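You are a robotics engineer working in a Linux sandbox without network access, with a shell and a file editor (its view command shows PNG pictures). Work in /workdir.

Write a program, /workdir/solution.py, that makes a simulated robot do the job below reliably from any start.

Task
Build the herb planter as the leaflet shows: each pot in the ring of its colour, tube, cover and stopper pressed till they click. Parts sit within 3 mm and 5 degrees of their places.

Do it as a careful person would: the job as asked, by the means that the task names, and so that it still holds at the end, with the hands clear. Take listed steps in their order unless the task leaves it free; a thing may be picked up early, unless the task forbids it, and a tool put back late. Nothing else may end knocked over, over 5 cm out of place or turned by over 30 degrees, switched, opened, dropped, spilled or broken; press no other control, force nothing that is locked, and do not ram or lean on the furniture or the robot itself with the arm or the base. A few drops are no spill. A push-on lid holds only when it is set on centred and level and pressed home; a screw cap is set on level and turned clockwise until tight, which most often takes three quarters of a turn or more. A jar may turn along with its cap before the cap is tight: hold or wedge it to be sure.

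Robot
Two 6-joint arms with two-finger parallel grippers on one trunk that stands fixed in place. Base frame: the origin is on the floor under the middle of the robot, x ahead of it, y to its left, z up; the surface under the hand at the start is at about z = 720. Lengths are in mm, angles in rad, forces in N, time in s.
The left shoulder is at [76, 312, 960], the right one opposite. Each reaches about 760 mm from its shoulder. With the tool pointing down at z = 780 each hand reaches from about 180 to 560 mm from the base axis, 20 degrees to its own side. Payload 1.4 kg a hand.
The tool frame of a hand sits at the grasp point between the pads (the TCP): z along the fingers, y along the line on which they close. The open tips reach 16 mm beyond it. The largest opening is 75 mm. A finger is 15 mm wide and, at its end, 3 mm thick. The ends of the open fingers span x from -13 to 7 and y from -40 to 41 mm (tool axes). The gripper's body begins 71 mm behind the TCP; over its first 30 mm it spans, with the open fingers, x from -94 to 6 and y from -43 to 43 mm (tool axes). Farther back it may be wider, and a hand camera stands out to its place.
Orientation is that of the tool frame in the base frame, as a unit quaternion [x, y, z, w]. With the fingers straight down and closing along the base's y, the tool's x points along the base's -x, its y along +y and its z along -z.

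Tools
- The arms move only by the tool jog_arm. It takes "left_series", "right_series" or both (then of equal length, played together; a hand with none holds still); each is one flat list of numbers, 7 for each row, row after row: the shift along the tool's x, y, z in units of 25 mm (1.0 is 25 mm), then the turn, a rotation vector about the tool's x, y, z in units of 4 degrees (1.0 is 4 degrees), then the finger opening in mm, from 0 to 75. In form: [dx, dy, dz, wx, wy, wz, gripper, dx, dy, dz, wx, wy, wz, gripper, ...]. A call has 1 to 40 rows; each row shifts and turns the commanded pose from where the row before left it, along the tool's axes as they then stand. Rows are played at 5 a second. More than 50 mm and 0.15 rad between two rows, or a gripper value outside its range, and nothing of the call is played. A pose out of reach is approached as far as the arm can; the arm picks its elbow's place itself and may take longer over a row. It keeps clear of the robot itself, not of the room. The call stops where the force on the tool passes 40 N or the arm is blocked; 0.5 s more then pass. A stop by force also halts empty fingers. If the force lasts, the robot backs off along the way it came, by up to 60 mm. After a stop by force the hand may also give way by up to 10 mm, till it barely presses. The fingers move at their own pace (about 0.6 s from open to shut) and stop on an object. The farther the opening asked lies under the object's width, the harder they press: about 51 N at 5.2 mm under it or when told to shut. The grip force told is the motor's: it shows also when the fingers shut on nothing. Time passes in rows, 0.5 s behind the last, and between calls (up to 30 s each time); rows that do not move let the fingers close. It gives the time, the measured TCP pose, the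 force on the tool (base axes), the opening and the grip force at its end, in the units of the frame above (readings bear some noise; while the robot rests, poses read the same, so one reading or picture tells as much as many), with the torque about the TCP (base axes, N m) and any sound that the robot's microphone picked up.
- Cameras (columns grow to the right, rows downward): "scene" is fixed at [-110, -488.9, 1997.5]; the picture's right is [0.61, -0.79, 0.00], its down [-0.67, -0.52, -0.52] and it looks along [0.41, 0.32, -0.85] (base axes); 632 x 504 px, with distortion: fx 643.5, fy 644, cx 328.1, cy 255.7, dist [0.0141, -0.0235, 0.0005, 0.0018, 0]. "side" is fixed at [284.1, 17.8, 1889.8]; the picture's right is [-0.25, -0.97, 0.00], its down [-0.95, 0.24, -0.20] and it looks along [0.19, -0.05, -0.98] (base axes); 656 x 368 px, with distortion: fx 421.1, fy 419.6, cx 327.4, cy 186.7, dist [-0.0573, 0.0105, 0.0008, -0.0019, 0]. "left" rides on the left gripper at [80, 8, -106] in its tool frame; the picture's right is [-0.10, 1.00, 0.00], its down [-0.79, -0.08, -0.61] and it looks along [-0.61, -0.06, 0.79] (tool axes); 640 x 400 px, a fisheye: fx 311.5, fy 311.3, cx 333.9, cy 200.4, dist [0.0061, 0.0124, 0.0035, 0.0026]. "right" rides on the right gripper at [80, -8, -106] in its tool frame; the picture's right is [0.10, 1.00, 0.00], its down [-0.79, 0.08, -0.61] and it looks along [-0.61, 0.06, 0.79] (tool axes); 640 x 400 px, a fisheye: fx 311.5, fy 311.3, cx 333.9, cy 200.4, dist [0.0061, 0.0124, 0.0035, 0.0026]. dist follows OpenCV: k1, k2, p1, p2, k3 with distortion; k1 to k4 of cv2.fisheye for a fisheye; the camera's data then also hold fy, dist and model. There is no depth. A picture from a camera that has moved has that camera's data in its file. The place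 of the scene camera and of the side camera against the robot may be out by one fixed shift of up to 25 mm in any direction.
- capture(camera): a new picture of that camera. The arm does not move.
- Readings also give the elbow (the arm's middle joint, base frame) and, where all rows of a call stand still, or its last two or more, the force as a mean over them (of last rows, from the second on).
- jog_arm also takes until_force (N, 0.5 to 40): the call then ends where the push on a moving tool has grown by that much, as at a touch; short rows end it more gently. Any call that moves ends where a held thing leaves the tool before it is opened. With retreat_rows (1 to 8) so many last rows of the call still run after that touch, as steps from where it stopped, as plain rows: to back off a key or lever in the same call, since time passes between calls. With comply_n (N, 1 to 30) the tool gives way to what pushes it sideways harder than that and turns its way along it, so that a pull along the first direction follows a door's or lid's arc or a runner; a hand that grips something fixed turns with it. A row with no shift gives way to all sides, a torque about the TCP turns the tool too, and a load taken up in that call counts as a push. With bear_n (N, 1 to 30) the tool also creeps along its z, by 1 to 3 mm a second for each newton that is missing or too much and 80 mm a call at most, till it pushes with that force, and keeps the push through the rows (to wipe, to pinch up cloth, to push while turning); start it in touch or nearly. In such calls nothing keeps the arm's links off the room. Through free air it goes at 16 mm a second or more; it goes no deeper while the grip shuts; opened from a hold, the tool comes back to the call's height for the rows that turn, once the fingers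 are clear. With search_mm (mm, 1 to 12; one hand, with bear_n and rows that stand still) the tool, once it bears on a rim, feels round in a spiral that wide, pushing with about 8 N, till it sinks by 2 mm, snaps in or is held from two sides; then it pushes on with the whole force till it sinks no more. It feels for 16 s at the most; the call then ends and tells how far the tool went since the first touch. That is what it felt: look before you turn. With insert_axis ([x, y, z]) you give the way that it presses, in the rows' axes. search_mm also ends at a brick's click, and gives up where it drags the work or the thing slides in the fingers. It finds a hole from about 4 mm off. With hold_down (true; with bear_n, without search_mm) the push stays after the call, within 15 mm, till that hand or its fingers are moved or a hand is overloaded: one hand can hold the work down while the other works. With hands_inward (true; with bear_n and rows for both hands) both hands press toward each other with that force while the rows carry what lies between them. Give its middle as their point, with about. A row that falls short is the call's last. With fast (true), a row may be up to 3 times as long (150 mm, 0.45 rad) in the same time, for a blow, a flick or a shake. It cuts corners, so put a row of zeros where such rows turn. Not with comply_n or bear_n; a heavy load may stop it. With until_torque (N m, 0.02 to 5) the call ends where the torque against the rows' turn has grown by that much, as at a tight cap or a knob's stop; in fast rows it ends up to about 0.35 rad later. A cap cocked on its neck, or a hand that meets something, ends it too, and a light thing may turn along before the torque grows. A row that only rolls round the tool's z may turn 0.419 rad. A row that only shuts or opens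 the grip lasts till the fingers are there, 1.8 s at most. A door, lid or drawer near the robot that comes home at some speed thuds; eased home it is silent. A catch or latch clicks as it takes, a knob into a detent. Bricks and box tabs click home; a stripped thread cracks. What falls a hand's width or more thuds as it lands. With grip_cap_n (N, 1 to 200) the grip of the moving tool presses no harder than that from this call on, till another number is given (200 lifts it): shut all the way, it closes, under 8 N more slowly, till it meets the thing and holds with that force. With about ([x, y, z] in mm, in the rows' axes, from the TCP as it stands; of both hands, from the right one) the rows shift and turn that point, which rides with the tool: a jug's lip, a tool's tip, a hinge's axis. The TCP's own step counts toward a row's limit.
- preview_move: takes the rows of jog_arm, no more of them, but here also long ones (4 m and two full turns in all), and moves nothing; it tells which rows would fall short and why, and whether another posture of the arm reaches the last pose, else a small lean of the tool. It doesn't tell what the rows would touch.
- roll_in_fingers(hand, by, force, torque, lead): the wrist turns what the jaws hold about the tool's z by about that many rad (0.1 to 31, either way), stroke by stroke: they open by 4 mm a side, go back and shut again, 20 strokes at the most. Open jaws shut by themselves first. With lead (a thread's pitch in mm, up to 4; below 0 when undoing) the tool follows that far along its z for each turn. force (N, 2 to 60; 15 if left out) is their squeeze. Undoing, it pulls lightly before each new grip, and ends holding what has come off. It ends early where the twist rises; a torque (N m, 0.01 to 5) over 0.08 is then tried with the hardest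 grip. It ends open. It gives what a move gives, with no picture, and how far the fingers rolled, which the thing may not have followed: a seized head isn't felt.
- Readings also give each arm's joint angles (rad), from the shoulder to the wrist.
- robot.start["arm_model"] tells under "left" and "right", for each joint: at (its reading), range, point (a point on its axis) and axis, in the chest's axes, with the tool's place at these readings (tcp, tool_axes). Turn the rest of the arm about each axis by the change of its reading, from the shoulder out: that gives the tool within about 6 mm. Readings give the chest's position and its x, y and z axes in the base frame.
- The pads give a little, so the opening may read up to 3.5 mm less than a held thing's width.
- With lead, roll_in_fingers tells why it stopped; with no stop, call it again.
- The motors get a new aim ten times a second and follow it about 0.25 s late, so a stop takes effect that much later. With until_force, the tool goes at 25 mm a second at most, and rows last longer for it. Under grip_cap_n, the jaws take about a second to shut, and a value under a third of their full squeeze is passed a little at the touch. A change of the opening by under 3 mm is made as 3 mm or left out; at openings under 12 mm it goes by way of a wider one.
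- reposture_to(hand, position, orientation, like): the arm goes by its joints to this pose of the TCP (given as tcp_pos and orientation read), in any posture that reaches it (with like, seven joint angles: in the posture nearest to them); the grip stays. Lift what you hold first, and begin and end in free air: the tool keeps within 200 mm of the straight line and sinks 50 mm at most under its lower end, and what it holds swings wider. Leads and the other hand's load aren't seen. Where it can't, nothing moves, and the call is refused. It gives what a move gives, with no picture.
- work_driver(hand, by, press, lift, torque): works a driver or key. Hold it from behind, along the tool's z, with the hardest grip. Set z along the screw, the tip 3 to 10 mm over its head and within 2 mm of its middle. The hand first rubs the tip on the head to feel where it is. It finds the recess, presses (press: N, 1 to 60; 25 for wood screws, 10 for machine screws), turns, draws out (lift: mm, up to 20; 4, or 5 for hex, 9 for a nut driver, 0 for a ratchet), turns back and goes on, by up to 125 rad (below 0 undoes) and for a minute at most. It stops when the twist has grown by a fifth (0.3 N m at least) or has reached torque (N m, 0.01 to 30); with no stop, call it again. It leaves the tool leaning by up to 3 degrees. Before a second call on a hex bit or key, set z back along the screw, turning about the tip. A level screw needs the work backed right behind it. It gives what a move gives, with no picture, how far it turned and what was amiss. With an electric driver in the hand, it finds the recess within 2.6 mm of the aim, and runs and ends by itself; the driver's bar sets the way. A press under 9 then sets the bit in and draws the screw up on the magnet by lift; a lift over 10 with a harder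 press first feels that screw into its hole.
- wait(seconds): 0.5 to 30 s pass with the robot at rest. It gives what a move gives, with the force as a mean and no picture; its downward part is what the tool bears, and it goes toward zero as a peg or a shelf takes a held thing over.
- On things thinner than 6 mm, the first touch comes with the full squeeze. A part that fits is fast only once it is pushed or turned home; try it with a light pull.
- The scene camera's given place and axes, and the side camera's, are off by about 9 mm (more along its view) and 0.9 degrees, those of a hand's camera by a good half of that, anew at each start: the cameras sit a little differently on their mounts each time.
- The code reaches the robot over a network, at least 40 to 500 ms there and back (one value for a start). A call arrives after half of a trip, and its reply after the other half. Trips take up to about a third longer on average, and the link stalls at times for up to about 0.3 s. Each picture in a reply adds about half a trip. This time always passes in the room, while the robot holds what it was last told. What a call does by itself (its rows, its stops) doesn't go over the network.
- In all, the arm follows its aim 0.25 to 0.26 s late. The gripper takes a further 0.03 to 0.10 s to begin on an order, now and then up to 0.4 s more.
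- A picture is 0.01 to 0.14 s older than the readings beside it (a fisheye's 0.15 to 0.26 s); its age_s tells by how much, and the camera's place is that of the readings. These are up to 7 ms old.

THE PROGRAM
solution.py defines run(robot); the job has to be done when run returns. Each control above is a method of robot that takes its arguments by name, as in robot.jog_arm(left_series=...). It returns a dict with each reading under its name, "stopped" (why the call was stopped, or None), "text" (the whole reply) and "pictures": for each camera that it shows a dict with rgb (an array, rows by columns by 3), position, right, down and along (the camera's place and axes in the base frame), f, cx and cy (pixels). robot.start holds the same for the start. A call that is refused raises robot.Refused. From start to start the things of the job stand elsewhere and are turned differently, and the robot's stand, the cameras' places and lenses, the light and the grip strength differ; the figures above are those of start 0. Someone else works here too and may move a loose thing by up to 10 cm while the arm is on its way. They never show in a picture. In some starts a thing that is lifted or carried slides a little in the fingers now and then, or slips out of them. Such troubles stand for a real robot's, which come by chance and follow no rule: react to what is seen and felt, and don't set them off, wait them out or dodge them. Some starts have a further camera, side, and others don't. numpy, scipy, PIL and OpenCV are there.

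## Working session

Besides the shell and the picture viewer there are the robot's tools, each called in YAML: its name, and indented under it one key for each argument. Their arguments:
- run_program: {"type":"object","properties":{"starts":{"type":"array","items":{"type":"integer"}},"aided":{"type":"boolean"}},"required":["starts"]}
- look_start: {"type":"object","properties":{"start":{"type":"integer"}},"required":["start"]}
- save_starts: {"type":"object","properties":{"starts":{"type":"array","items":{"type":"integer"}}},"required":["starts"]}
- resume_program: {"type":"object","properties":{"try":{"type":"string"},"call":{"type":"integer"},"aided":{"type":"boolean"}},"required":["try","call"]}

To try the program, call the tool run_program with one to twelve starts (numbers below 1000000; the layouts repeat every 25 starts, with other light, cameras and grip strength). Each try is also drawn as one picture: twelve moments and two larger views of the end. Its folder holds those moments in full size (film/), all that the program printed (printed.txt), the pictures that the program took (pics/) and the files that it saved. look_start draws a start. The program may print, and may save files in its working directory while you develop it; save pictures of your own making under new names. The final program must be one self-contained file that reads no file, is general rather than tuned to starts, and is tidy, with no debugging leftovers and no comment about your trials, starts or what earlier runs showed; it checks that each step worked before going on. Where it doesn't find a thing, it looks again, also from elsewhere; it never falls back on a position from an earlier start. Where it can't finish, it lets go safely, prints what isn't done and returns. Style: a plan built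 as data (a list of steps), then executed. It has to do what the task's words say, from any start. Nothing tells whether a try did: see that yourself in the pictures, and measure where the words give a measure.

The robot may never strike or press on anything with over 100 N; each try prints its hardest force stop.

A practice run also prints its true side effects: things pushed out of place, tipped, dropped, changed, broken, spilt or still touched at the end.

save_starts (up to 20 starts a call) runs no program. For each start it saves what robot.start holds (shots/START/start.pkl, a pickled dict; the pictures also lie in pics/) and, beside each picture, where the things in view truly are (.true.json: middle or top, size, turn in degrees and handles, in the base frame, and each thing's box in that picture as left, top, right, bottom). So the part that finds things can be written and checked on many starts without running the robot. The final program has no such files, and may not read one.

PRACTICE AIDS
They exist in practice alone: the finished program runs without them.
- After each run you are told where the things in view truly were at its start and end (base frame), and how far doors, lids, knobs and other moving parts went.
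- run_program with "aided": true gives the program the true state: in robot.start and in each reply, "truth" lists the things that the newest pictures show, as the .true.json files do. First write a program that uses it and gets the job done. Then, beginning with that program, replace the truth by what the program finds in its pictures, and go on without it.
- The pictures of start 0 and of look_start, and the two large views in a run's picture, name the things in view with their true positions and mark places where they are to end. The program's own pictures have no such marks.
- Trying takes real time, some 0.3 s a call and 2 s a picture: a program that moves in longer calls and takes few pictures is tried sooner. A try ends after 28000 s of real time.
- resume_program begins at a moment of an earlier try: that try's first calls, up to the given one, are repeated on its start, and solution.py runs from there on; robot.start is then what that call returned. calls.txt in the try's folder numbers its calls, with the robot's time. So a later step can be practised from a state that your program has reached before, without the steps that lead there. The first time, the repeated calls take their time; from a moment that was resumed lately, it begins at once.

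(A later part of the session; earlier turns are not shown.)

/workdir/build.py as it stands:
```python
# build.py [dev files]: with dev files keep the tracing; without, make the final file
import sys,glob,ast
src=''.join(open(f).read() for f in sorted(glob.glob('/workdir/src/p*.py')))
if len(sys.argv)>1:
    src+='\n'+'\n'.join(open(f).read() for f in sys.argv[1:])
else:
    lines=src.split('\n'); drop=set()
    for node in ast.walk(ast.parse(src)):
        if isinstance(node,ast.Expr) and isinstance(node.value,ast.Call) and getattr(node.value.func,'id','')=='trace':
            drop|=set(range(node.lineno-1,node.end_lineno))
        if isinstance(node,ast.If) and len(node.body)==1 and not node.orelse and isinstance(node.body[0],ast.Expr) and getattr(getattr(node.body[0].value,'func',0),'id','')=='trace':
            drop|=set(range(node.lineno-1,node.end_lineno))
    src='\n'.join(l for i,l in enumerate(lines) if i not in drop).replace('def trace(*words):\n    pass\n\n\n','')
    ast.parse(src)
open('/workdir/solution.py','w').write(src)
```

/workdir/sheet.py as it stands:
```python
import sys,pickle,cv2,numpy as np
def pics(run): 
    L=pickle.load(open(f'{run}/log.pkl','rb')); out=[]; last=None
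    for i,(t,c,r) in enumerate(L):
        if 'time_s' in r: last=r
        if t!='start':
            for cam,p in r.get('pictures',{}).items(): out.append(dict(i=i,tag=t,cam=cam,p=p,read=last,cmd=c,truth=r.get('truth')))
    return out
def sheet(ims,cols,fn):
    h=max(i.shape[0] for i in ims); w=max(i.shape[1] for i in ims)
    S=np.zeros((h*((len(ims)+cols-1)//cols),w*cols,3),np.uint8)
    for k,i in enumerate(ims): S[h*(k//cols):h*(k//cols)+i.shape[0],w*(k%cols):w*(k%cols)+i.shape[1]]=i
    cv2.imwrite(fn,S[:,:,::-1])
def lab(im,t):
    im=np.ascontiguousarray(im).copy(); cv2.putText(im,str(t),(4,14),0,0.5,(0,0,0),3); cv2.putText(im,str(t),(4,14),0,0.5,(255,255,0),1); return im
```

run_program:
  starts: [112,113,114,115,116,117,118,119,120,121,122,123]
  aided: false

```text
start 112: the program ran to its end; ended at 1384 s after 961 calls; force stops 0; side effects: none; picture: runs/045_start112/film.png
truly, at the start (base frame, mm): teal planter middle [546.0, -13.0, 755.0], turned -93.0 degrees; planter deck middle [363.0, -328.0, 751.0], turned -102.0 degrees; basil pot middle [528.0, 385.0, 778.0], turned -91.0 degrees; purple basil pot middle [348.0, 269.0, 777.0], turned 134.0 degrees; oregano pot middle [405.0, 161.0, 776.0], turned 46.0 degrees; level float middle [530.0, -315.0, 779.0], turned -93.0 degrees; gauge tube middle [490.0, -373.0, 745.0], turned -60.0 degrees; gauge cover middle [538.0, -207.0, 747.0], turned -10.0 degrees; filler stopper middle [366.0, 400.0, 741.0], turned -101.0 degrees; planter parts board middle [451.0, -300.0, 734.0], turned -93.0 degrees; herb pot board middle [436.0, 291.0, 725.0], turned -91.0 degrees
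truly, at the end (base frame, mm): teal planter middle [392.0, -11.0, 755.0], turned -94.0 degrees; planter deck middle [391.0, -12.0, 803.0], turned -94.0 degrees; basil pot middle [379.0, 38.0, 800.0], turned -60.0 degrees; purple basil pot middle [374.0, -30.0, 799.0], turned 26.0 degrees; oregano pot middle [369.0, -97.0, 798.0], turned 99.0 degrees; level float middle [420.0, 86.0, 790.0], turned -77.0 degrees; gauge tube middle [420.0, 86.0, 780.0], turned -33.0 degrees; gauge cover middle [420.0, 86.0, 838.0], turned -102.0 degrees; filler stopper middle [371.0, 90.0, 800.0], turned -121.0 degrees; planter parts board middle [451.0, -300.0, 734.0], turned -93.0 degrees; herb pot board middle [436.0, 291.0, 725.0], turned -91.0 degrees; red towel middle [499.0, 552.0, 742.0], its own corners [[458.0, 448.0, 749.0], [587.0, 487.0, 723.0], [509.0, 514.0, 780.0], [400.0, 660.0, 723.0]], 19% lying open
press the stopper in: the left arm was stopped on its way
set the orange pot in its ring: the left arm was stopped on its way
The planter is built.

start 113: the program ran to its end; ended at 1684 s after 933 calls; force stops 0; side effects: none; picture: runs/045_start113/film.png
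truly, at the start (base frame, mm): teal planter middle [515.0, 0.0, 755.0], turned -90.0 degrees; planter deck middle [270.0, -291.0, 751.0], turned 76.0 degrees; basil pot middle [415.0, 156.0, 778.0], turned 180.0 degrees; purple basil pot middle [650.0, 233.0, 746.0], turned -80.0 degrees; oregano pot middle [307.0, 220.0, 776.0], turned 180.0 degrees; level float middle [468.0, -311.0, 779.0], turned -96.0 degrees; gauge tube middle [513.0, -183.0, 744.0], turned 62.0 degrees; gauge cover middle [484.0, -363.0, 747.0], turned -164.0 degrees; filler stopper middle [338.0, 319.0, 741.0], turned 51.0 degrees; planter parts board middle [390.0, -292.0, 734.0], turned -96.0 degrees; herb pot board middle [413.0, 281.0, 725.0], turned -88.0 degrees; red towel middle [449.0, 552.0, 742.0], its own corners [[406.0, 447.0, 746.0], [538.0, 487.0, 723.0], [459.0, 514.0, 780.0], [350.0, 660.0, 723.0]], 19% lying open
truly, at the end (base frame, mm): teal planter middle [376.0, -10.0, 755.0], turned -91.0 degrees; planter deck middle [376.0, -11.0, 803.0], turned -91.0 degrees; basil pot middle [360.0, 37.0, 800.0], turned -7.0 degrees; purple basil pot middle [360.0, -30.0, 799.0], turned -14.0 degrees; oregano pot middle [358.0, -96.0, 798.0], turned 92.0 degrees; level float middle [399.0, 89.0, 790.0], turned -26.0 degrees; gauge tube middle [400.0, 89.0, 780.0], turned 132.0 degrees; gauge cover middle [400.0, 89.0, 838.0], turned 75.0 degrees; filler stopper middle [350.0, 90.0, 800.0], turned -70.0 degrees; herb pot board middle [413.0, 281.0, 725.0], turned -88.0 degrees; planter parts board middle [390.0, -292.0, 734.0], turned -96.0 degrees; red towel middle [449.0, 552.0, 742.0], its own corners [[406.0, 447.0, 746.0], [538.0, 487.0, 723.0], [459.0, 514.0, 780.0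], [350.0, 660.0, 723.0]], 19% lying open
press the stopper in: the left arm was stopped on its way
The planter is built.

start 114: the program ran to its end; ended at 515 s after 340 calls; force stops 0; side effects: pl tube is still touched; picture: runs/045_start114/film.png
truly, at the start (base frame, mm): teal planter middle [515.0, -50.0, 755.0], turned -90.0 degrees; planter deck middle [263.0, -396.0, 750.0], turned 94.0 degrees; basil pot middle [470.0, 201.0, 778.0], turned 169.0 degrees; purple basil pot middle [331.0, 312.0, 777.0], turned 61.0 degrees; oregano pot middle [623.0, 328.0, 746.0], turned -98.0 degrees; level float middle [469.0, -343.0, 779.0], turned -86.0 degrees; gauge tube middle [508.0, -292.0, 745.0], turned 164.0 degrees; gauge cover middle [283.0, -231.0, 747.0], turned -38.0 degrees; filler stopper middle [344.0, 166.0, 741.0], turned 141.0 degrees; red towel middle [449.0, 502.0, 742.0], its own corners [[406.0, 397.0, 746.0], [538.0, 437.0, 723.0], [459.0, 464.0, 780.0], [350.0, 610.0, 723.0]], 19% lying open; planter parts board middle [388.0, -339.0, 734.0], turned -86.0 degrees; herb pot board middle [405.0, 240.0, 725.0], turned -90.0 degrees
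truly, at the end (base frame, mm): teal planter middle [399.0, -41.0, 755.0], turned -92.0 degrees; planter deck middle [399.0, -41.0, 803.0], turned -92.0 degrees; basil pot middle [470.0, 201.0, 778.0], turned 169.0 degrees; purple basil pot middle [331.0, 312.0, 777.0], turned 61.0 degrees; oregano pot middle [623.0, 328.0, 746.0], turned -98.0 degrees; level float middle [469.0, -343.0, 779.0], turned -86.0 degrees; gauge tube middle [545.0, 6.0, 1070.0], turned 146.0 degrees; gauge cover middle [286.0, -232.0, 747.0], turned -20.0 degrees; filler stopper middle [374.0, 59.0, 800.0], turned 127.0 degrees; planter parts board middle [388.0, -339.0, 734.0], turned -86.0 degrees
press the tube in: the tube has turned in the fingers
press the tube in: there is no place to put the tube down
press the tube in: there is no place to put the tube down
press the tube in: there is no place to put the tube down
press the tube in: there is no place to put the tube down
press the tube in: there is no place to put the tube down
press the tube in: there is no place to put the tube down
press the tube in: there is no place to put the tube down
press the tube in: there is no place to put the tube down
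press the tube in: there is no place to put the tube down
take the hands away: there is no place to put the tube down
take the hands away: there is no place to put the tube down
take the hands away: there is no place to put the tube down
take the hands away: there is no place to put the tube down
take the hands away: there is no place to put the tube down
take the hands away: there is no place to put the tube down
take the hands away: there is no place to put the tube down
take the hands away: there is no place to put the tube down
take the hands away: there is no place to put the tube down
take the hands away: there is no place to put the tube down
Not done: press the tube in; stand the float in the tube; check that the deck lies flat; press the cover on; check that the deck is still down; set the orange pot in its ring; set the purple pot in its ring; set the yellow pot in its ring; check that the deck still lies flat; check that the pots still sit; take the hands away

start 115: the program ran to its end; ended at 1039 s after 747 calls; force stops 0; side effects: none; picture: runs/045_start115/film.png
truly, at the start (base frame, mm): teal planter middle [538.0, -74.0, 755.0], turned -95.0 degrees; planter deck middle [327.0, -264.0, 751.0], turned -92.0 degrees; basil pot middle [445.0, 233.0, 778.0], turned -27.0 degrees; purple basil pot middle [458.0, 110.0, 777.0], turned 13.0 degrees; oregano pot middle [376.0, 123.0, 776.0], turned -57.0 degrees; level float middle [513.0, -419.0, 779.0], turned -91.0 degrees; gauge tube middle [571.0, -295.0, 744.0], turned 46.0 degrees; gauge cover middle [465.0, -438.0, 747.0], turned 19.0 degrees; filler stopper middle [535.0, 257.0, 741.0], turned -19.0 degrees; planter parts board middle [433.0, -407.0, 734.0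], turned -91.0 degrees; red towel middle [499.0, 502.0, 742.0], its own corners [[456.0, 397.0, 746.0], [588.0, 437.0, 723.0], [509.0, 464.0, 780.0], [400.0, 609.0, 723.0]], 19% lying open; herb pot board middle [455.0, 240.0, 725.0], turned -90.0 degrees
truly, at the end (base frame, mm): teal planter middle [390.0, -79.0, 755.0], turned -88.0 degrees; planter deck middle [390.0, -79.0, 803.0], turned -88.0 degrees; basil pot middle [372.0, -31.0, 800.0], turned -133.0 degrees; purple basil pot middle [375.0, -98.0, 799.0], turned -24.0 degrees; oregano pot middle [378.0, -165.0, 798.0], turned -113.0 degrees; level float middle [408.0, 23.0, 790.0], turned -29.0 degrees; gauge tube middle [408.0, 22.0, 780.0], turned 96.0 degrees; gauge cover middle [408.0, 22.0, 838.0], turned 50.0 degrees; filler stopper middle [358.0, 20.0, 800.0], turned 99.0 degrees; planter parts board middle [433.0, -407.0, 734.0], turned -91.0 degrees; red towel middle [499.0, 502.0, 742.0], its own corners [[456.0, 397.0, 746.0], [588.0, 437.0, 723.0], [509.0, 464.0, 780.0], [400.0, 609.0, 723.0]], 19% lying open; herb pot board middle [455.0, 240.0, 725.0], turned -90.0 degrees
press the stopper in: the stopper is not before the fingers
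The planter is built.

start 116: the program ran to its end; ended at 1337 s after 874 calls; force stops 0; side effects: none; picture: runs/045_start116/film.png
truly, at the start (base frame, mm): teal planter middle [541.0, -6.0, 755.0], turned -89.0 degrees; planter deck middle [360.0, -329.0, 751.0], turned 121.0 degrees; basil pot middle [525.0, 391.0, 778.0], turned 82.0 degrees; purple basil pot middle [596.0, 332.0, 777.0], turned 175.0 degrees; oregano pot middle [332.0, 289.0, 776.0], turned 53.0 degrees; level float middle [513.0, -311.0, 779.0], turned -93.0 degrees; gauge tube middle [554.0, -364.0, 745.0], turned -142.0 degrees; gauge cover middle [548.0, -251.0, 747.0], turned -32.0 degrees; filler stopper middle [453.0, 348.0, 741.0], turned 100.0 degrees; herb pot board middle [465.0, 291.0, 725.0], turned -91.0 degrees; planter parts board middle [433.0, -297.0, 734.0], turned -93.0 degrees; red towel middle [499.0, 552.0, 742.0], its own corners [[456.0, 447.0, 746.0], [588.0, 487.0, 723.0], [509.0, 514.0, 780.0], [400.0, 660.0, 723.0]], 19% lying open
truly, at the end (base frame, mm): teal planter middle [373.0, -3.0, 755.0], turned -91.0 degrees; planter deck middle [372.0, -3.0, 803.0], turned -91.0 degrees; basil pot middle [357.0, 46.0, 800.0], turned -22.0 degrees; purple basil pot middle [356.0, -21.0, 799.0], turned 116.0 degrees; oregano pot middle [355.0, -88.0, 798.0], turned 20.0 degrees; level float middle [396.0, 97.0, 790.0], turned -55.0 degrees; gauge tube middle [396.0, 97.0, 780.0], turned -1.0 degrees; gauge cover middle [396.0, 97.0, 838.0], turned -119.0 degrees; filler stopper middle [346.0, 98.0, 800.0], turned 89.0 degrees; planter parts board middle [433.0, -297.0, 734.0], turned -93.0 degrees; herb pot board middle [465.0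, 291.0, 725.0], turned -91.0 degrees; red towel middle [499.0, 552.0, 742.0], its own corners [[456.0, 447.0, 746.0], [588.0, 487.0, 723.0], [509.0, 514.0, 780.0], [400.0, 660.0, 723.0]], 19% lying open
press the stopper in: the left arm was stopped on its way
The planter is built.

start 117: the program ran to its end; ended at 1286 s after 899 calls; force stops 0; side effects: none; picture: runs/045_start117/film.png
truly, at the start (base frame, mm): teal planter middle [600.0, -52.0, 755.0], turned -88.0 degrees; planter deck middle [362.0, -249.0, 749.0], turned 92.0 degrees; basil pot middle [498.0, 133.0, 778.0], turned 86.0 degrees; purple basil pot middle [410.0, 130.0, 777.0], turned 127.0 degrees; oregano pot middle [604.0, 300.0, 776.0], turned 109.0 degrees; level float middle [571.0, -346.0, 779.0], turned -85.0 degrees; gauge tube middle [509.0, -273.0, 745.0], turned -4.0 degrees; gauge cover middle [509.0, -381.0, 747.0], turned -5.0 degrees; filler stopper middle [457.0, 265.0, 741.0], turned -123.0 degrees; herb pot board middle [505.0, 240.0, 725.0], turned -90.0 degrees; planter parts board middle [491.0, -343.0, 734.0], turned -85.0 degrees; red towel middle [549.0, 502.0, 742.0], its own corners [[506.0, 397.0, 746.0], [637.0, 437.0, 723.0], [559.0, 464.0, 780.0], [450.0, 610.0, 723.0]], 19% lying open
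truly, at the end (base frame, mm): teal planter middle [400.0, -68.0, 755.0], turned -86.0 degrees; planter deck middle [401.0, -68.0, 803.0], turned -85.0 degrees; basil pot middle [381.0, -22.0, 800.0], turned -29.0 degrees; purple basil pot middle [387.0, -90.0, 799.0], turned 83.0 degrees; oregano pot middle [391.0, -155.0, 798.0], turned 39.0 degrees; level float middle [415.0, 33.0, 790.0], turned -42.0 degrees; gauge tube middle [415.0, 33.0, 780.0], turned 140.0 degrees; gauge cover middle [415.0, 33.0, 838.0], turned 108.0 degrees; filler stopper middle [365.0, 29.0, 800.0], turned 34.0 degrees; planter parts board middle [491.0, -343.0, 734.0], turned -85.0 degrees; red towel middle [549.0, 502.0, 742.0], its own corners [[506.0, 397.0, 746.0], [637.0, 437.0, 723.0], [559.0, 464.0, 780.0], [450.0, 610.0, 723.0]], 19% lying open; herb pot board middle [505.0, 240.0, 725.0], turned -90.0 degrees
The planter is built.

start 118: the program ran to its end; ended at 948 s after 701 calls; force stops 0; side effects: none; picture: runs/045_start118/film.png
truly, at the start (base frame, mm): teal planter middle [546.0, -13.0, 755.0], turned -90.0 degrees; planter deck middle [341.0, -218.0, 751.0], turned -84.0 degrees; basil pot middle [406.0, 285.0, 778.0], turned -14.0 degrees; purple basil pot middle [372.0, 175.0, 777.0], turned -104.0 degrees; oregano pot middle [404.0, 372.0, 776.0], turned -18.0 degrees; level float middle [535.0, -300.0, 779.0], turned -90.0 degrees; gauge tube middle [433.0, -404.0, 745.0], turned 120.0 degrees; gauge cover middle [465.0, -263.0, 747.0], turned 151.0 degrees; filler stopper middle [588.0, 322.0, 741.0], turned -114.0 degrees; herb pot board middle [451.0, 278.0, 725.0], turned -90.0 degrees; planter parts board middle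 [455.0, -290.0, 734.0], turned -90.0 degrees
truly, at the end (base frame, mm): teal planter middle [377.0, -12.0, 755.0], turned -90.0 degrees; planter deck middle [378.0, -12.0, 803.0], turned -89.0 degrees; basil pot middle [360.0, 36.0, 800.0], turned -147.0 degrees; purple basil pot middle [362.0, -32.0, 799.0], turned 137.0 degrees; oregano pot middle [363.0, -98.0, 798.0], turned -94.0 degrees; level float middle [398.0, 88.0, 790.0], turned -56.0 degrees; gauge tube middle [398.0, 88.0, 780.0], turned 90.0 degrees; gauge cover middle [398.0, 88.0, 838.0], turned 34.0 degrees; filler stopper middle [348.0, 87.0, 800.0], turned -157.0 degrees; planter parts board middle [455.0, -290.0, 734.0], turned -90.0 degrees; herb pot board middle [451.0, 278.0, 725.0], turned -90.0 degrees; red towel middle [499.0, 552.0, 742.0], its own corners [[456.0, 447.0, 746.0], [588.0, 487.0, 723.0], [509.0, 514.0, 780.0], [400.0, 659.0, 723.0]], 19% lying open
The planter is built.

start 119: the program ran to its end; ended at 1374 s after 779 calls; force stops 0; side effects: none; picture: runs/045_start119/film.png
truly, at the start (base frame, mm): teal planter middle [538.0, -57.0, 755.0], turned -92.0 degrees; planter deck middle [381.0, -407.0, 751.0], turned 99.0 degrees; basil pot middle [585.0, 331.0, 778.0], turned -7.0 degrees; purple basil pot middle [444.0, 184.0, 777.0], turned -86.0 degrees; oregano pot middle [558.0, 226.0, 776.0], turned -167.0 degrees; level float middle [518.0, -351.0, 779.0], turned -88.0 degrees; gauge tube middle [504.0, -444.0, 744.0], turned 179.0 degrees; gauge cover middle [579.0, -240.0, 747.0], turned -76.0 degrees; filler stopper middle [380.0, 352.0, 741.0], turned 117.0 degrees; planter parts board middle [437.0, -344.0, 734.0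], turned -88.0 degrees; herb pot board middle [453.0, 241.0, 725.0], turned -90.0 degrees
truly, at the end (base frame, mm): teal planter middle [382.0, -46.0, 755.0], turned -92.0 degrees; planter deck middle [383.0, -46.0, 803.0], turned -92.0 degrees; basil pot middle [369.0, 3.0, 800.0], turned -10.0 degrees; purple basil pot middle [366.0, -64.0, 799.0], turned -172.0 degrees; oregano pot middle [365.0, -132.0, 798.0], turned 148.0 degrees; level float middle [408.0, 53.0, 790.0], turned -54.0 degrees; gauge tube middle [408.0, 53.0, 780.0], turned -62.0 degrees; gauge cover middle [408.0, 53.0, 838.0], turned -107.0 degrees; filler stopper middle [358.0, 55.0, 800.0], turned -50.0 degrees; planter parts board middle [437.0, -344.0, 734.0], turned -88.0 degrees; red towel middle [499.0, 502.0, 742.0], its own corners [[456.0, 397.0, 746.0], [588.0, 437.0, 723.0], [509.0, 464.0, 780.0], [400.0, 610.0, 723.0]], 19% lying open; herb pot board middle [453.0, 241.0, 725.0], turned -90.0 degrees
lay the deck into the planter: the right arm was stopped on its way
The planter is built.

start 120: the program ran to its end; ended at 1199 s after 865 calls; force stops 0; side effects: none; picture: runs/045_start120/film.png
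truly, at the start (base frame, mm): teal planter middle [549.0, -16.0, 755.0], turned -89.0 degrees; planter deck middle [385.0, -200.0, 751.0], turned -98.0 degrees; basil pot middle [418.0, 74.0, 746.0], turned -165.0 degrees; purple basil pot middle [357.0, 247.0, 777.0], turned 118.0 degrees; oregano pot middle [581.0, 179.0, 776.0], turned 69.0 degrees; level float middle [517.0, -331.0, 779.0], turned -93.0 degrees; gauge tube middle [407.0, -367.0, 745.0], turned 56.0 degrees; gauge cover middle [573.0, -281.0, 747.0], turned 124.0 degrees; filler stopper middle [331.0, 382.0, 741.0], turned 3.0 degrees; herb pot board middle [435.0, 290.0, 725.0], turned -89.0 degrees; planter parts board middle [437.0, -317.0, 734.0], turned -93.0 degrees
truly, at the end (base frame, mm): teal planter middle [388.0, -31.0, 755.0], turned -89.0 degrees; planter deck middle [389.0, -31.0, 803.0], turned -89.0 degrees; basil pot middle [372.0, 16.0, 800.0], turned -5.0 degrees; purple basil pot middle [373.0, -51.0, 799.0], turned 58.0 degrees; oregano pot middle [374.0, -117.0, 798.0], turned 26.0 degrees; gauge tube middle [409.0, 69.0, 780.0], turned -73.0 degrees; gauge cover middle [409.0, 69.0, 838.0], turned 21.0 degrees; filler stopper middle [359.0, 68.0, 800.0], turned -25.0 degrees; planter parts board middle [437.0, -317.0, 734.0], turned -93.0 degrees; herb pot board middle [435.0, 290.0, 725.0], turned -89.0 degrees; red towel middle [499.0, 552.0, 742.0], its own corners [[456.0, 447.0, 746.0], [588.0, 487.0, 723.0], [509.0, 514.0, 780.0], [400.0, 660.0, 723.0]], 19% lying open
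The planter is built.

start 121: the program ran to its end; ended at 1656 s after 1152 calls; force stops 0; side effects: none; picture: runs/045_start121/film.png
truly, at the start (base frame, mm): teal planter middle [591.0, 34.0, 755.0], turned -8.0 degrees; planter deck middle [469.0, -378.0, 751.0], turned -94.0 degrees; basil pot middle [506.0, 262.0, 778.0], turned 139.0 degrees; purple basil pot middle [548.0, 176.0, 777.0], turned 77.0 degrees; oregano pot middle [391.0, 153.0, 776.0], turned -43.0 degrees; level float middle [628.0, -399.0, 779.0], turned -94.0 degrees; gauge tube middle [671.0, -372.0, 745.0], turned -10.0 degrees; gauge cover middle [564.0, -343.0, 747.0], turned 45.0 degrees; filler stopper middle [415.0, 348.0, 741.0], turned 67.0 degrees; herb pot board middle [525.0, 281.0, 725.0], turned -88.0 degrees; planter parts board middle [549.0, -383.0, 734.0], turned -94.0 degrees
truly, at the end (base frame, mm): teal planter middle [422.0, -32.0, 755.0], turned -86.0 degrees; planter deck middle [423.0, -33.0, 803.0], turned -86.0 degrees; basil pot middle [404.0, 14.0, 800.0], turned 141.0 degrees; purple basil pot middle [409.0, -54.0, 799.0], turned 30.0 degrees; oregano pot middle [413.0, -120.0, 798.0], turned -128.0 degrees; level float middle [439.0, 69.0, 790.0], turned -79.0 degrees; gauge tube middle [439.0, 68.0, 780.0], turned 106.0 degrees; gauge cover middle [439.0, 68.0, 838.0], turned 121.0 degrees; filler stopper middle [389.0, 65.0, 800.0], turned -91.0 degrees; herb pot board middle [525.0, 281.0, 725.0], turned -88.0 degrees; planter parts board middle [549.0, -383.0, 734.0], turned -94.0 degrees; red towel middle [599.0, 552.0, 742.0], its own corners [[556.0, 447.0, 746.0], [688.0, 487.0, 723.0], [609.0, 514.0, 780.0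], [500.0, 659.0, 723.0]], 19% lying open
press the cover on: the left arm was stopped on its way
press the cover on: the left arm was stopped on its way
check that the deck is still down: the deck does not go in
The planter is built.

start 122: the program ran to its end; ended at 1536 s after 915 calls; force stops 0; side effects: none; picture: runs/045_start122/film.png
truly, at the start (base frame, mm): teal planter middle [562.0, -2.0, 755.0], turned -89.0 degrees; planter deck middle [380.0, -307.0, 751.0], turned -89.0 degrees; basil pot middle [507.0, 253.0, 778.0], turned -180.0 degrees; purple basil pot middle [430.0, 175.0, 777.0], turned -171.0 degrees; oregano pot middle [384.0, 280.0, 776.0], turned 88.0 degrees; level float middle [540.0, -315.0, 779.0], turned -89.0 degrees; gauge tube middle [570.0, -178.0, 745.0], turned 112.0 degrees; gauge cover middle [476.0, -184.0, 747.0], turned -4.0 degrees; filler stopper middle [571.0, 300.0, 741.0], turned -180.0 degrees; planter parts board middle [460.0, -306.0, 734.0], turned -89.0 degrees; herb pot board middle [455.0, 290.0, 725.0], turned -90.0 degrees; red towel middle [499.0, 552.0, 742.0], its own corners [[456.0, 447.0, 746.0], [588.0, 487.0, 723.0], [509.0, 514.0, 780.0], [400.0, 659.0, 723.0]], 19% lying open
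truly, at the end (base frame, mm): teal planter middle [375.0, -11.0, 755.0], turned -91.0 degrees; planter deck middle [375.0, -12.0, 803.0], turned -91.0 degrees; basil pot middle [360.0, 37.0, 800.0], turned 102.0 degrees; purple basil pot middle [358.0, -31.0, 799.0], turned 99.0 degrees; oregano pot middle [357.0, -98.0, 798.0], turned 39.0 degrees; level float middle [399.0, 88.0, 790.0], turned -94.0 degrees; gauge tube middle [399.0, 88.0, 780.0], turned 91.0 degrees; gauge cover middle [399.0, 88.0, 838.0], turned -89.0 degrees; filler stopper middle [349.0, 89.0, 800.0], turned -137.0 degrees; planter parts board middle [460.0, -306.0, 734.0], turned -89.0 degrees; herb pot board middle [455.0, 290.0, 725.0], turned -90.0 degrees; red towel middle [499.0, 552.0, 742.0], its own corners [[456.0, 447.0, 746.0], [588.0, 487.0, 723.0], [509.0, 514.0, 780.0], [400.0, 659.0, 723.0]], 19% lying open
press the tube in: the tube is not between the fingers
press the tube in: the tube is not before the fingers
press the tube in: the tube is not before the fingers
The planter is built.

start 123: the program ran to its end; ended at 883 s after 640 calls; force stops 0; side effects: none; picture: runs/045_start123/film.png
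truly, at the start (base frame, mm): teal planter middle [540.0, -3.0, 755.0], turned -97.0 degrees; planter deck middle [381.0, -222.0, 751.0], turned -179.0 degrees; basil pot middle [367.0, 343.0, 778.0], turned 102.0 degrees; purple basil pot middle [561.0, 381.0, 777.0], turned -64.0 degrees; oregano pot middle [661.0, 322.0, 747.0], turned 89.0 degrees; level float middle [521.0, -311.0, 779.0], turned -91.0 degrees; gauge tube middle [456.0, -363.0, 745.0], turned 85.0 degrees; gauge cover middle [566.0, -250.0, 747.0], turned -5.0 degrees; filler stopper middle [494.0, 222.0, 741.0], turned -152.0 degrees; herb pot board middle [451.0, 283.0, 725.0], turned -89.0 degrees; planter parts board middle [441.0, -300.0, 734.0], turned -91.0 degrees; red towel middle [499.0, 552.0, 742.0], its own corners [[456.0, 447.0, 746.0], [588.0, 487.0, 723.0], [509.0, 514.0, 780.0], [400.0, 659.0, 723.0]], 19% lying open
truly, at the end (base frame, mm): teal planter middle [392.0, 4.0, 755.0], turned -92.0 degrees; planter deck middle [392.0, 3.0, 803.0], turned -92.0 degrees; basil pot middle [367.0, 343.0, 778.0], turned 102.0 degrees; purple basil pot middle [561.0, 381.0, 777.0], turned -64.0 degrees; oregano pot middle [661.0, 322.0, 747.0], turned 89.0 degrees; level float middle [418.0, 102.0, 790.0], turned 35.0 degrees; gauge tube middle [418.0, 102.0, 780.0], turned 146.0 degrees; gauge cover middle [418.0, 102.0, 838.0], turned 174.0 degrees; filler stopper middle [368.0, 104.0, 800.0], turned 134.0 degrees; herb pot board middle [451.0, 283.0, 725.0], turned -89.0 degrees; planter leaflet middle [803.0, -129.0, 853.0], turned -92.0 degrees; red towel middle [499.0, 552.0, 742.0], its own corners [[456.0, 447.0, 746.0], [588.0, 487.0, 723.0], [509.0, 514.0, 780.0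], [400.0, 659.0, 723.0]], 19% lying open
press the cover on: the cover is not before the fingers
press the cover on: the cover is not before the fingers
check that the deck is still down: the right arm was stopped on its way
check that the deck is still down: the right arm was stopped on its way
check that the deck is still down: the right arm was stopped on its way
check that the deck is still down: the right arm was stopped on its way
check that the deck is still down: the right arm was stopped on its way
check that the deck is still down: the right arm was stopped on its way
check that the deck is still down: the right arm was stopped on its way
check that the deck is still down: the right arm was stopped on its way
check that the deck is still down: the right arm was stopped on its way
check that the deck is still down: the right arm was stopped on its way
take the hands away: the right arm was stopped on its way
take the hands away: the right arm was stopped on its way
take the hands away: the right arm was stopped on its way
take the hands away: the right arm was stopped on its way
take the hands away: the right arm was stopped on its way
take the hands away: the right arm was stopped on its way
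take the hands away: the right arm was stopped on its way
take the hands away: the right arm was stopped on its way
take the hands away: the right arm was stopped on its way
take the hands away: the right arm was stopped on its way
Not done: check that the deck is still down; set the orange pot in its ring; set the purple pot in its ring; set the yellow pot in its ring; check that the deck still lies flat; check that the pots still sit; take the hands away
```

```bash
cd /workdir; ls runs/045_start123 runs/045_start123/film; ls runs/045_start123/pics | tail -6; tail -62 runs/045_start123/calls.txt | cut -c1-260
```

```text
runs/045_start123:
calls.txt
film
film.png
pics
printed.txt
solution.py

runs/045_start123/film:
00_0s.png
01_33s.png
02_56s.png
03_121s.png
04_159s.png
05_226s.png
06_281s.png
07_388s.png
08_479s.png
09_664s.png
10_778s.png
11_883s.png
589_left.json
589_left.png
594_right.json
594_right.png
595_left.json
595_left.png
579 829.0 s wait
580 829.8 s jog_arm
581 830.6 s reposture_to
582 831.5 s jog_arm
583 832.3 s reposture_to
584 833.5 s wait
585 834.4 s jog_arm
586 835.2 s reposture_to
587 836.1 s jog_arm
588 836.9 s reposture_to
589 838.0 s wait
590 838.8 s jog_arm
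591 839.6 s reposture_to
592 840.5 s jog_arm
593 841.3 s reposture_to
594 842.2 s jog_arm
595 843.0 s reposture_to
596 844.1 s wait
597 844.9 s jog_arm
598 845.7 s reposture_to
599 846.6 s jog_arm
600 847.4 s reposture_to
601 848.5 s wait
602 849.3 s jog_arm
603 850.1 s reposture_to
604 851.0 s jog_arm
605 851.8 s reposture_to
606 853.0 s wait
607 853.8 s jog_arm
608 854.5 s reposture_to
609 855.4 s jog_arm
610 856.2 s reposture_to
611 857.4 s wait
612 858.1 s jog_arm
613 858.9 s reposture_to
614 859.8 s jog_arm
615 860.6 s reposture_to
616 861.8 s wait
617 862.5 s jog_arm
618 863.3 s reposture_to
619 864.2 s jog_arm
620 865.0 s reposture_to
621 866.1 s wait
622 866.9 s jog_arm
623 867.7 s reposture_to
624 868.6 s jog_arm
625 869.4 s reposture_to
626 870.5 s wait
627 871.3 s jog_arm
628 872.1 s reposture_to
629 873.0 s jog_arm
630 873.8 s reposture_to
631 875.0 s wait
632 875.7 s jog_arm
633 876.5 s reposture_to
634 877.4 s jog_arm
635 878.2 s reposture_to
636 879.4 s wait
637 880.1 s jog_arm
638 880.9 s reposture_to
639 881.8 s jog_arm
640 882.6 s reposture_to
```

View /workdir/runs/045_start123/film.png

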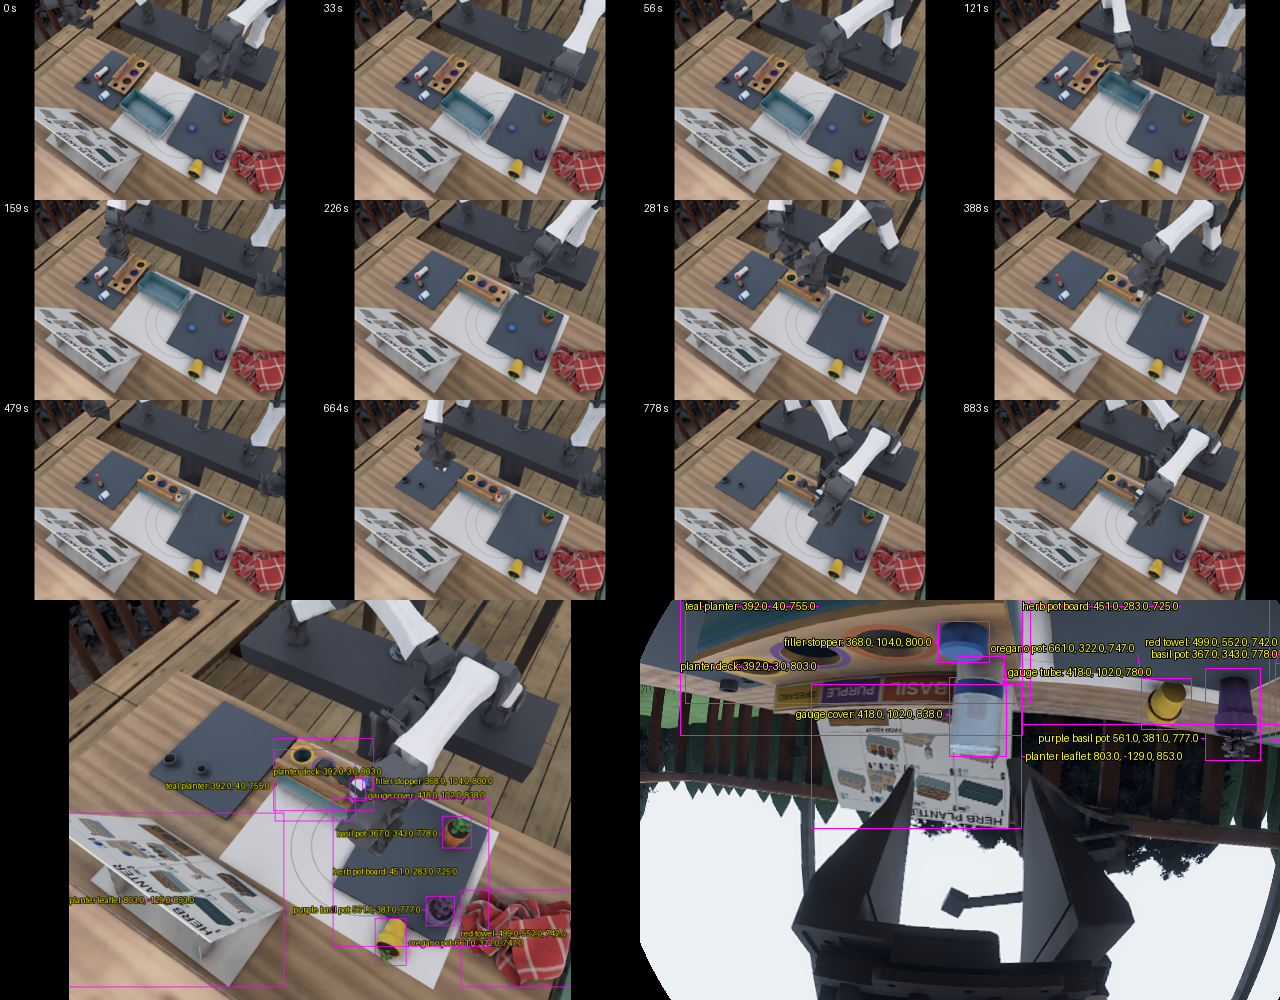

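View /workdir/runs/045_start114/film.png

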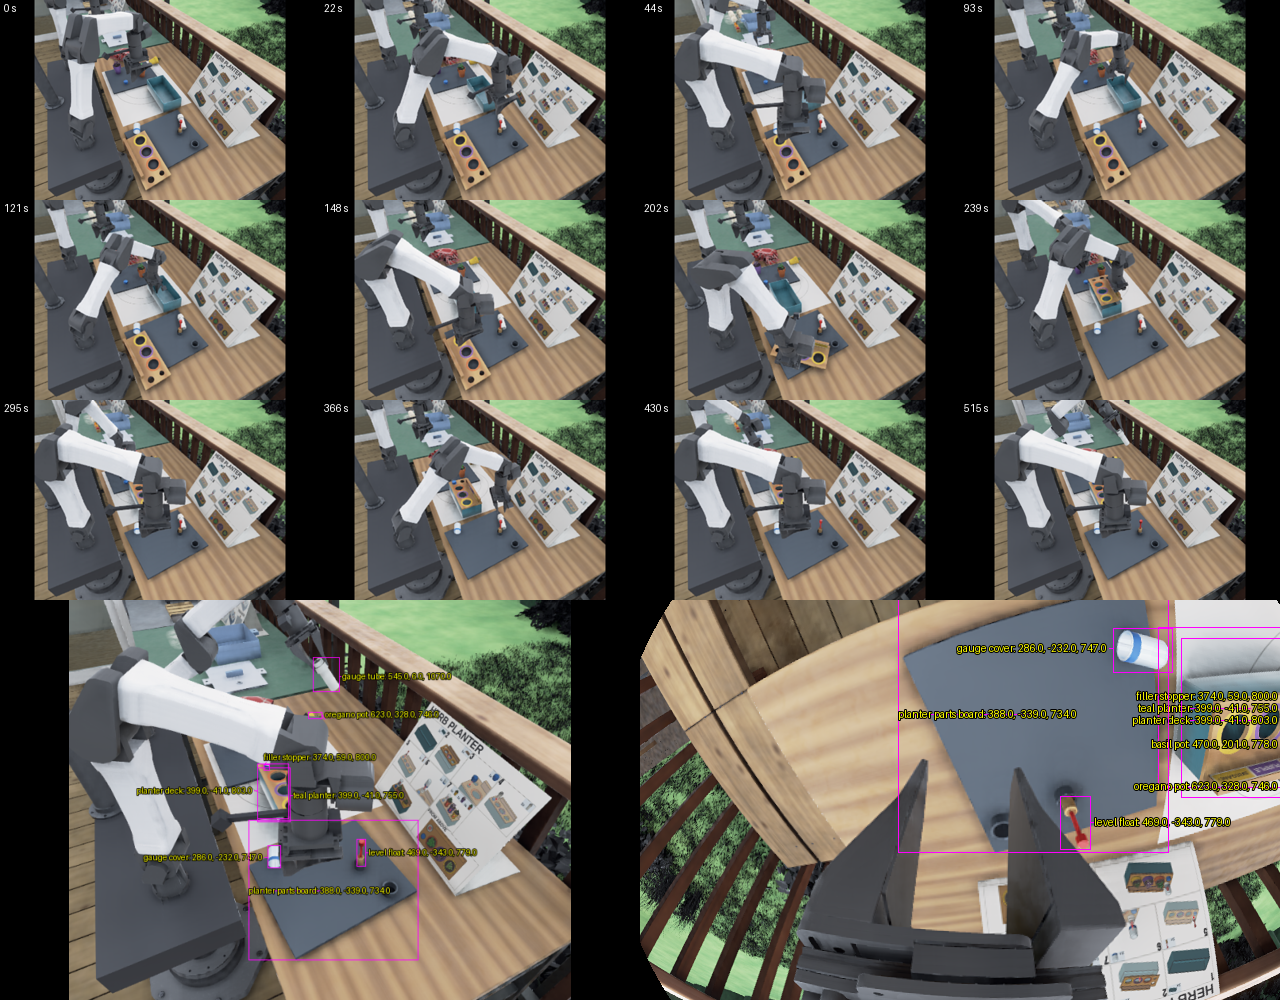

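```bash
cd /workdir && sed -n 505,552p runs/045_start123/calls.txt | tr '\n' ';'; echo; ls runs/045_start123/pics | grep json | tail -12; echo; sed -n 255,340p runs/045_start114/calls.txt | tr '\n' ';'; ls runs/045_start114/pics | grep png | tail -24 | tr '\n' ' '; cat runs/045_start114/pics/$(ls runs/045_start114/pics | grep json | tail -1); cat rec.py
```

```text
505 754.5 s wait;506 754.5 s capture;507 754.8 s capture;508 756.2 s jog_arm;509 757.4 s wait;510 757.4 s capture;511 757.7 s capture;512 759.3 s jog_arm;513 760.9 s jog_arm;514 762.1 s wait;515 763.6 s jog_arm;516 764.8 s wait;517 766.4 s jog_arm;518 767.6 s wait;519 769.5 s jog_arm;520 770.8 s wait;521 770.9 s capture;522 771.1 s capture;523 772.2 s jog_arm;524 773.4 s wait;525 773.5 s capture;526 773.8 s capture;527 774.9 s jog_arm;528 776.1 s wait;529 778.0 s jog_arm;530 779.2 s wait;531 780.2 s jog_arm;532 781.4 s wait;533 783.1 s jog_arm;534 784.3 s wait;535 786.1 s jog_arm;536 787.3 s wait;537 791.5 s jog_arm;538 792.7 s wait;539 792.7 s capture;540 793.0 s capture;541 793.9 s jog_arm;542 795.5 s jog_arm;543 797.4 s jog_arm;544 798.5 s wait;545 798.6 s capture;546 798.9 s capture;547 800.1 s jog_arm;548 800.9 s reposture_to;549 802.1 s wait;550 803.2 s jog_arm;551 804.0 s reposture_to;552 805.0 s jog_arm;
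554_right.json
555_left.json
558_right.json
559_left.json
569_right.json
570_left.json
573_right.json
574_left.json
588_right.json
589_left.json
594_right.json
595_left.json

255 371.0 s wait;256 371.0 s capture;257 377.8 s jog_arm;258 379.0 s wait;259 380.1 s wait;260 380.2 s capture;261 382.0 s jog_arm;262 383.1 s wait;263 383.2 s capture;264 384.7 s jog_arm;265 386.3 s jog_arm;266 387.5 s wait;267 389.1 s jog_arm;268 390.2 s wait;269 390.3 s capture;270 392.0 s jog_arm;271 394.0 s jog_arm;272 395.2 s wait;273 395.2 s capture;274 400.6 s jog_arm;275 401.8 s wait;276 402.9 s wait;277 403.0 s capture;278 405.9 s jog_arm;279 407.1 s wait;280 408.2 s wait;281 408.3 s capture;282 409.8 s jog_arm;283 411.0 s wait;284 412.1 s wait;285 412.2 s capture;286 413.3 s jog_arm;287 414.9 s jog_arm;288 416.2 s wait;289 417.5 s jog_arm;290 418.7 s wait;291 418.8 s capture;292 420.5 s jog_arm;293 421.3 s jog_arm;294 422.9 s jog_arm;295 424.6 s jog_arm;296 429.9 s jog_arm;297 431.1 s wait;298 432.3 s wait;299 432.3 s capture;300 434.3 s jog_arm;301 435.5 s wait;302 436.6 s wait;303 436.7 s capture;304 441.7 s jog_arm;305 442.7 s jog_arm;306 443.9 s wait;307 445.1 s wait;308 445.1 s capture;309 445.4 s capture;310 447.2 s jog_arm;311 448.4 s wait;312 450.0 s jog_arm;313 451.1 s wait;314 453.1 s jog_arm;315 454.3 s wait;316 454.3 s capture;317 454.6 s capture;318 456.2 s jog_arm;319 457.4 s wait;320 458.9 s jog_arm;321 464.1 s jog_arm;322 468.5 s wait;323 469.7 s wait;324 471.3 s jog_arm;325 476.0 s wait;326 477.2 s jog_arm;327 482.0 s wait;328 482.9 s jog_arm;329 487.8 s wait;330 488.9 s jog_arm;331 493.8 s wait;332 495.0 s wait;333 495.9 s jog_arm;334 500.7 s wait;335 501.9 s wait;336 502.8 s jog_arm;337 507.6 s wait;338 508.8 s jog_arm;339 513.6 s wait;340 514.7 s wait;257_left.png 258_right.png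 261_left.png 262_right.png 272_left.png 273_right.png 278_left.png 279_right.png 285_right.png 289_right.png 293_right.png 296_right.png 303_right.png 307_right.png 311_right.png 316_left.png 320_left.png 326_left.png 335_left.png 339_left.png 344_left.png 345_right.png 353_left.png 354_right.png {"position": [157.1, -7.1, 942.7], "right": [-0.3375, 0.9412, -0.0172], "down": [0.1983, 0.0889, 0.9761], "along": [0.9202, 0.3259, -0.2166], "f": 311.5, "cx": 333.9, "cy": 200.4, "fy": 311.3, "dist": [0.0061, 0.0124, 0.0035, 0.0026], "model": "fisheye", "age_s": 0.231}import pickle as _pk, traceback as _tb
np.set_printoptions(precision=2,suppress=True,linewidth=200)
class Rec:
    def __init__(s,r):
        s._r=r; s.start=r.start; s.Refused=r.Refused; s._f=open('calls.pkl','wb'); _pk.dump(('start',{},r.start),s._f); s._f.flush(); s.n=0; s.truth={t['name']:t for t in r.start.get('truth',[])}
    def __getattr__(s,k):
        def f(**a):
            s.n+=1
            r=getattr(s._r,k)(**a); _pk.dump((k,a,r),s._f); s._f.flush()
            s.truth.update({t['name']:t for t in r.get('truth') or []})
            return r
        return f
_tf=None
def trace(*w):
    global _tf
    if _tf is None: _tf=open('trace.txt','w',buffering=1)
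    print('[%d]'%(Rec.me.n if hasattr(Rec,'me') else 0),*w,file=_tf)
_i=Rec.__init__
def _init(s,r): _i(s,r); Rec.me=s
Rec.__init__=_init
_pi=Picture.__init__
def _pinit(s,d,arm): _pi(s,d,arm); s.n=Rec.me.n
Picture.__init__=_pinit
_tk=Scene.track; _kf=None
def _track(sc,pic,body):
    global _kf
    if _kf is None: _kf=open('tracks.pkl','wb')
    sc.follow(pic.arm,pic.joints); ex,H=sc.relative(pic.arm.camera,body); S=H@sc.P@H.T+spread(.5,.3,pose(body.shape.centre))+body.freedom(1)
    names={id(PALM):'PALM',id(CAMERA_MOUNT):'CAMERA_MOUNT',id(FINGERS[1]):'F1',id(FINGERS[-1]):'F-1',id(FOREARM):'FOREARM',id(WRIST):'WRIST',**{id(b.shape):b.name for b in sc.bodies.values()}}
    scr=[(names.get(id(s)),T,m) for s,T,m in sc.screens(pic,body)]
    q=_tk(sc,pic,body)
    if pic.n==Rec.me.n: _pk.dump(dict(n=pic.n,name=body.name,ex=ex,S=S,scr=scr,q=q,T=sc.relative(pic.arm.camera,body)[0],parent=getattr(body.parent,'name',None),arm=pic.arm.name),_kf); _kf.flush()
    return q
Scene.track=_track
_TRUE={'planter':'teal planter','deck':'planter deck','orange pot':'basil pot','purple pot':'purple basil pot','yellow pot':'oregano pot','float':'level float','tube':'gauge tube','cover':'gauge cover','stopper':'filler stopper'}
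_tr=trace
def trace(*w):
    if w[0]=='released' and Rec.me.truth:
        w+=tuple(' T:%s %s y%d t%d'%(n,t['centre'],t['yaw'],t['tilt']) for n in (w[1],PARTS[w[1]].host) for t in [Rec.me.truth.get(_TRUE[n])] if t)
    _tr(*w)
```

```bash
cd /workdir && cp solution.py final_045.py && cat > t_probe.py <<'EOF'
def run(robot):
    import json
    np.set_printoptions(precision=2,suppress=True,linewidth=200)
    r=robot.start
    print(r.get('text','')[:1500])
    r=robot.wait(seconds=0.5)
    for n in ('left','right'):
        print(n,r[n+'_tcp_pos'],r[n+'_orientation'],r[n+'_joint angles'],r[n+'_gripper_width'])
    for n in ('left','right'):
        for ax in range(3):
            for s in (1,-1):
                row=[0]*6+[float(np.clip(r[n+'_gripper_width'],0,75))]; row[ax]=s*0.6
                p=robot.preview_move(**{n+'_series':row*3})
                print(n,'xyz'[ax],s,p['text'][:300].replace('\n',' | '))
EOF
python build.py t_probe.py
```

```text
(no output)
```

resume_program:
  try: "runs/045_start123"
  call: 547

```text
start 123: the program ran to its end; ended at 802 s after 13 calls; force stops 0; side effects: none; picture: runs/046_start123/film.png
truly, at the start (base frame, mm): teal planter middle [540.0, -3.0, 755.0], turned -97.0 degrees; planter deck middle [381.0, -222.0, 751.0], turned -179.0 degrees; basil pot middle [367.0, 343.0, 778.0], turned 102.0 degrees; purple basil pot middle [561.0, 381.0, 777.0], turned -64.0 degrees; oregano pot middle [661.0, 322.0, 747.0], turned 89.0 degrees; level float middle [521.0, -311.0, 779.0], turned -91.0 degrees; gauge tube middle [456.0, -363.0, 745.0], turned 85.0 degrees; gauge cover middle [566.0, -250.0, 747.0], turned -5.0 degrees; filler stopper middle [494.0, 222.0, 741.0], turned -152.0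 degrees; herb pot board middle [451.0, 283.0, 725.0], turned -89.0 degrees; planter parts board middle [441.0, -300.0, 734.0], turned -91.0 degrees; red towel middle [499.0, 552.0, 742.0], its own corners [[456.0, 447.0, 746.0], [588.0, 487.0, 723.0], [509.0, 514.0, 780.0], [400.0, 659.0, 723.0]], 19% lying open
truly, at the end (base frame, mm): teal planter middle [392.0, 4.0, 755.0], turned -92.0 degrees; planter deck middle [392.0, 3.0, 803.0], turned -92.0 degrees; basil pot middle [367.0, 343.0, 778.0], turned 102.0 degrees; purple basil pot middle [561.0, 381.0, 777.0], turned -64.0 degrees; oregano pot middle [661.0, 322.0, 747.0], turned 89.0 degrees; level float middle [418.0, 102.0, 790.0], turned 35.0 degrees; gauge tube middle [418.0, 102.0, 780.0], turned 146.0 degrees; gauge cover middle [418.0, 102.0, 838.0], turned 174.0 degrees; filler stopper middle [368.0, 104.0, 800.0], turned 134.0 degrees; herb pot board middle [451.0, 283.0, 725.0], turned -89.0 degrees; planter leaflet middle [803.0, -129.0, 853.0], turned -92.0 degrees; red towel middle [499.0, 552.0, 742.0], its own corners [[456.0, 447.0, 746.0], [588.0, 487.0, 723.0], [509.0, 514.0, 780.0], [400.0, 659.0, 723.0]], 19% lying open
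 123.9, 889.3]
right_orientation: [0.168, 0.857, -0.041, 0.486]
right_force: [0.9, -0.8, -1.5]
right_torque: [0.06, 0.04, -0.01]
right_gripper_width: 54.0
right_grip_force: 0.0
right_joint angles: [1.175, 0.899, 0.0, 1.063, 0.991, 2.578, 1.459]
right_elbow: [147.0, -91.1, 1124.0]
right hand out of reach, approached as far as the arm can: row 1 (row 1: the arm would meet the other arm; short by 22.0 mm and 0.0 rad)
right joints allow a turn about the tool's z of: [0.524, 0.0]
chest position: [-0.1, -0.1, 960.0]
chest axes: [[1.0, 0.0, 0.0], [0.0, 1.0, 0.0], [0.0, 0.0, 1.0]]
left [514.3, 117.2, 881.6] [-0.647, 0.749, -0.122, -0.077] [0.204, 0.789, 0.0, 1.194, 1.056, 1.302, 1.642] 51.5
right [363.7, 123.0, 889.9] [0.167, 0.857, -0.043, 0.485] [1.175, 0.899, 0.0, 1.059, 1.0, 2.578, 1.459] 54.0
left x 1 left hand would fall short: row 1, 2, 3 (row 1: the arm would meet the other arm; short by 12.0 mm and 0.0 rad; no clear posture reaches the last pose from here; it does with the tool turned by [-0.035, -0.244, 0.07] rad about the base axes)
left x -1 every row is in reach
left y 1 every row is in reach
left y -1 left hand would fall short: row 1, 2, 3 (row 1: the arm would meet the other arm; short by 15.0 mm and 0.0 rad; no clear posture reaches the last pose from here; it does with the tool turned by [-0.035, -0.244, 0.07] rad about the base axes)
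left z 1 left hand would fall short: row 1, 2, 3 (row 1: the arm would meet the other arm; short by 13.0 mm and 0.0 rad; no clear posture reaches the last pose from here; it does with the tool turned by [-0.035, -0.244, 0.07] rad about the base axes)
left z -1 every row is in reach
right x 1 every row is in reach
right x -1 right hand would fall short: row 2, 3 (row 2: the arm would meet the other arm; short by 15.0 mm and 0.0 rad; no clear posture reaches the last pose from here; it does with the tool turned by [0.14, 0.122, 0.175] rad about the base axes)
right y 1 right hand would fall short: row 1, 2, 3 (row 1: the arm would meet the other arm; short by 14.0 mm and 0.0 rad; no clear posture reaches the last pose from here; it does with the tool turned by [0.122, -0.07, 0.227] rad about the base axes)
right y -1 every row is in reach
right z 1 every row is in reach
right z -1 right hand would fall short: row 1, 2, 3 (row 1: the arm would meet the other arm; short by 15.0 mm and 0.0 rad; no clear posture reaches the last pose from here; it does with the tool turned by [0.14, 0.122, 0.175] rad about the base axes)
```

```bash
cd /workdir && python -c "
from lib import *
import cv2
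ims=[lab(cv2.imread('runs/045_start114/pics/%s.png'%n)[...,::-1].copy(),n) for n in '320_left 326_left 335_left 339_left 344_left 345_right 353_left 354_right'.split()]
sheet(ims,3,'v/a.jpg')"
cat > t_probe.py <<'EOF'
def run(robot):
    import pickle
    r=robot.wait(seconds=0.5)
    p=robot.capture(camera='left'); q=robot.capture(camera='right')
    pickle.dump((r,p,q),open('probe.pkl','wb'))
    for n in ('left','right'):
        print(n,r[n+'_tcp_pos'],r[n+'_orientation'],r[n+'_joint angles'],r[n+'_gripper_width'])
    print([t for t in p.get('truth',[]) if 'tube' in t['name']])
EOF
python build.py t_probe.py
```

```text
(no output)
```

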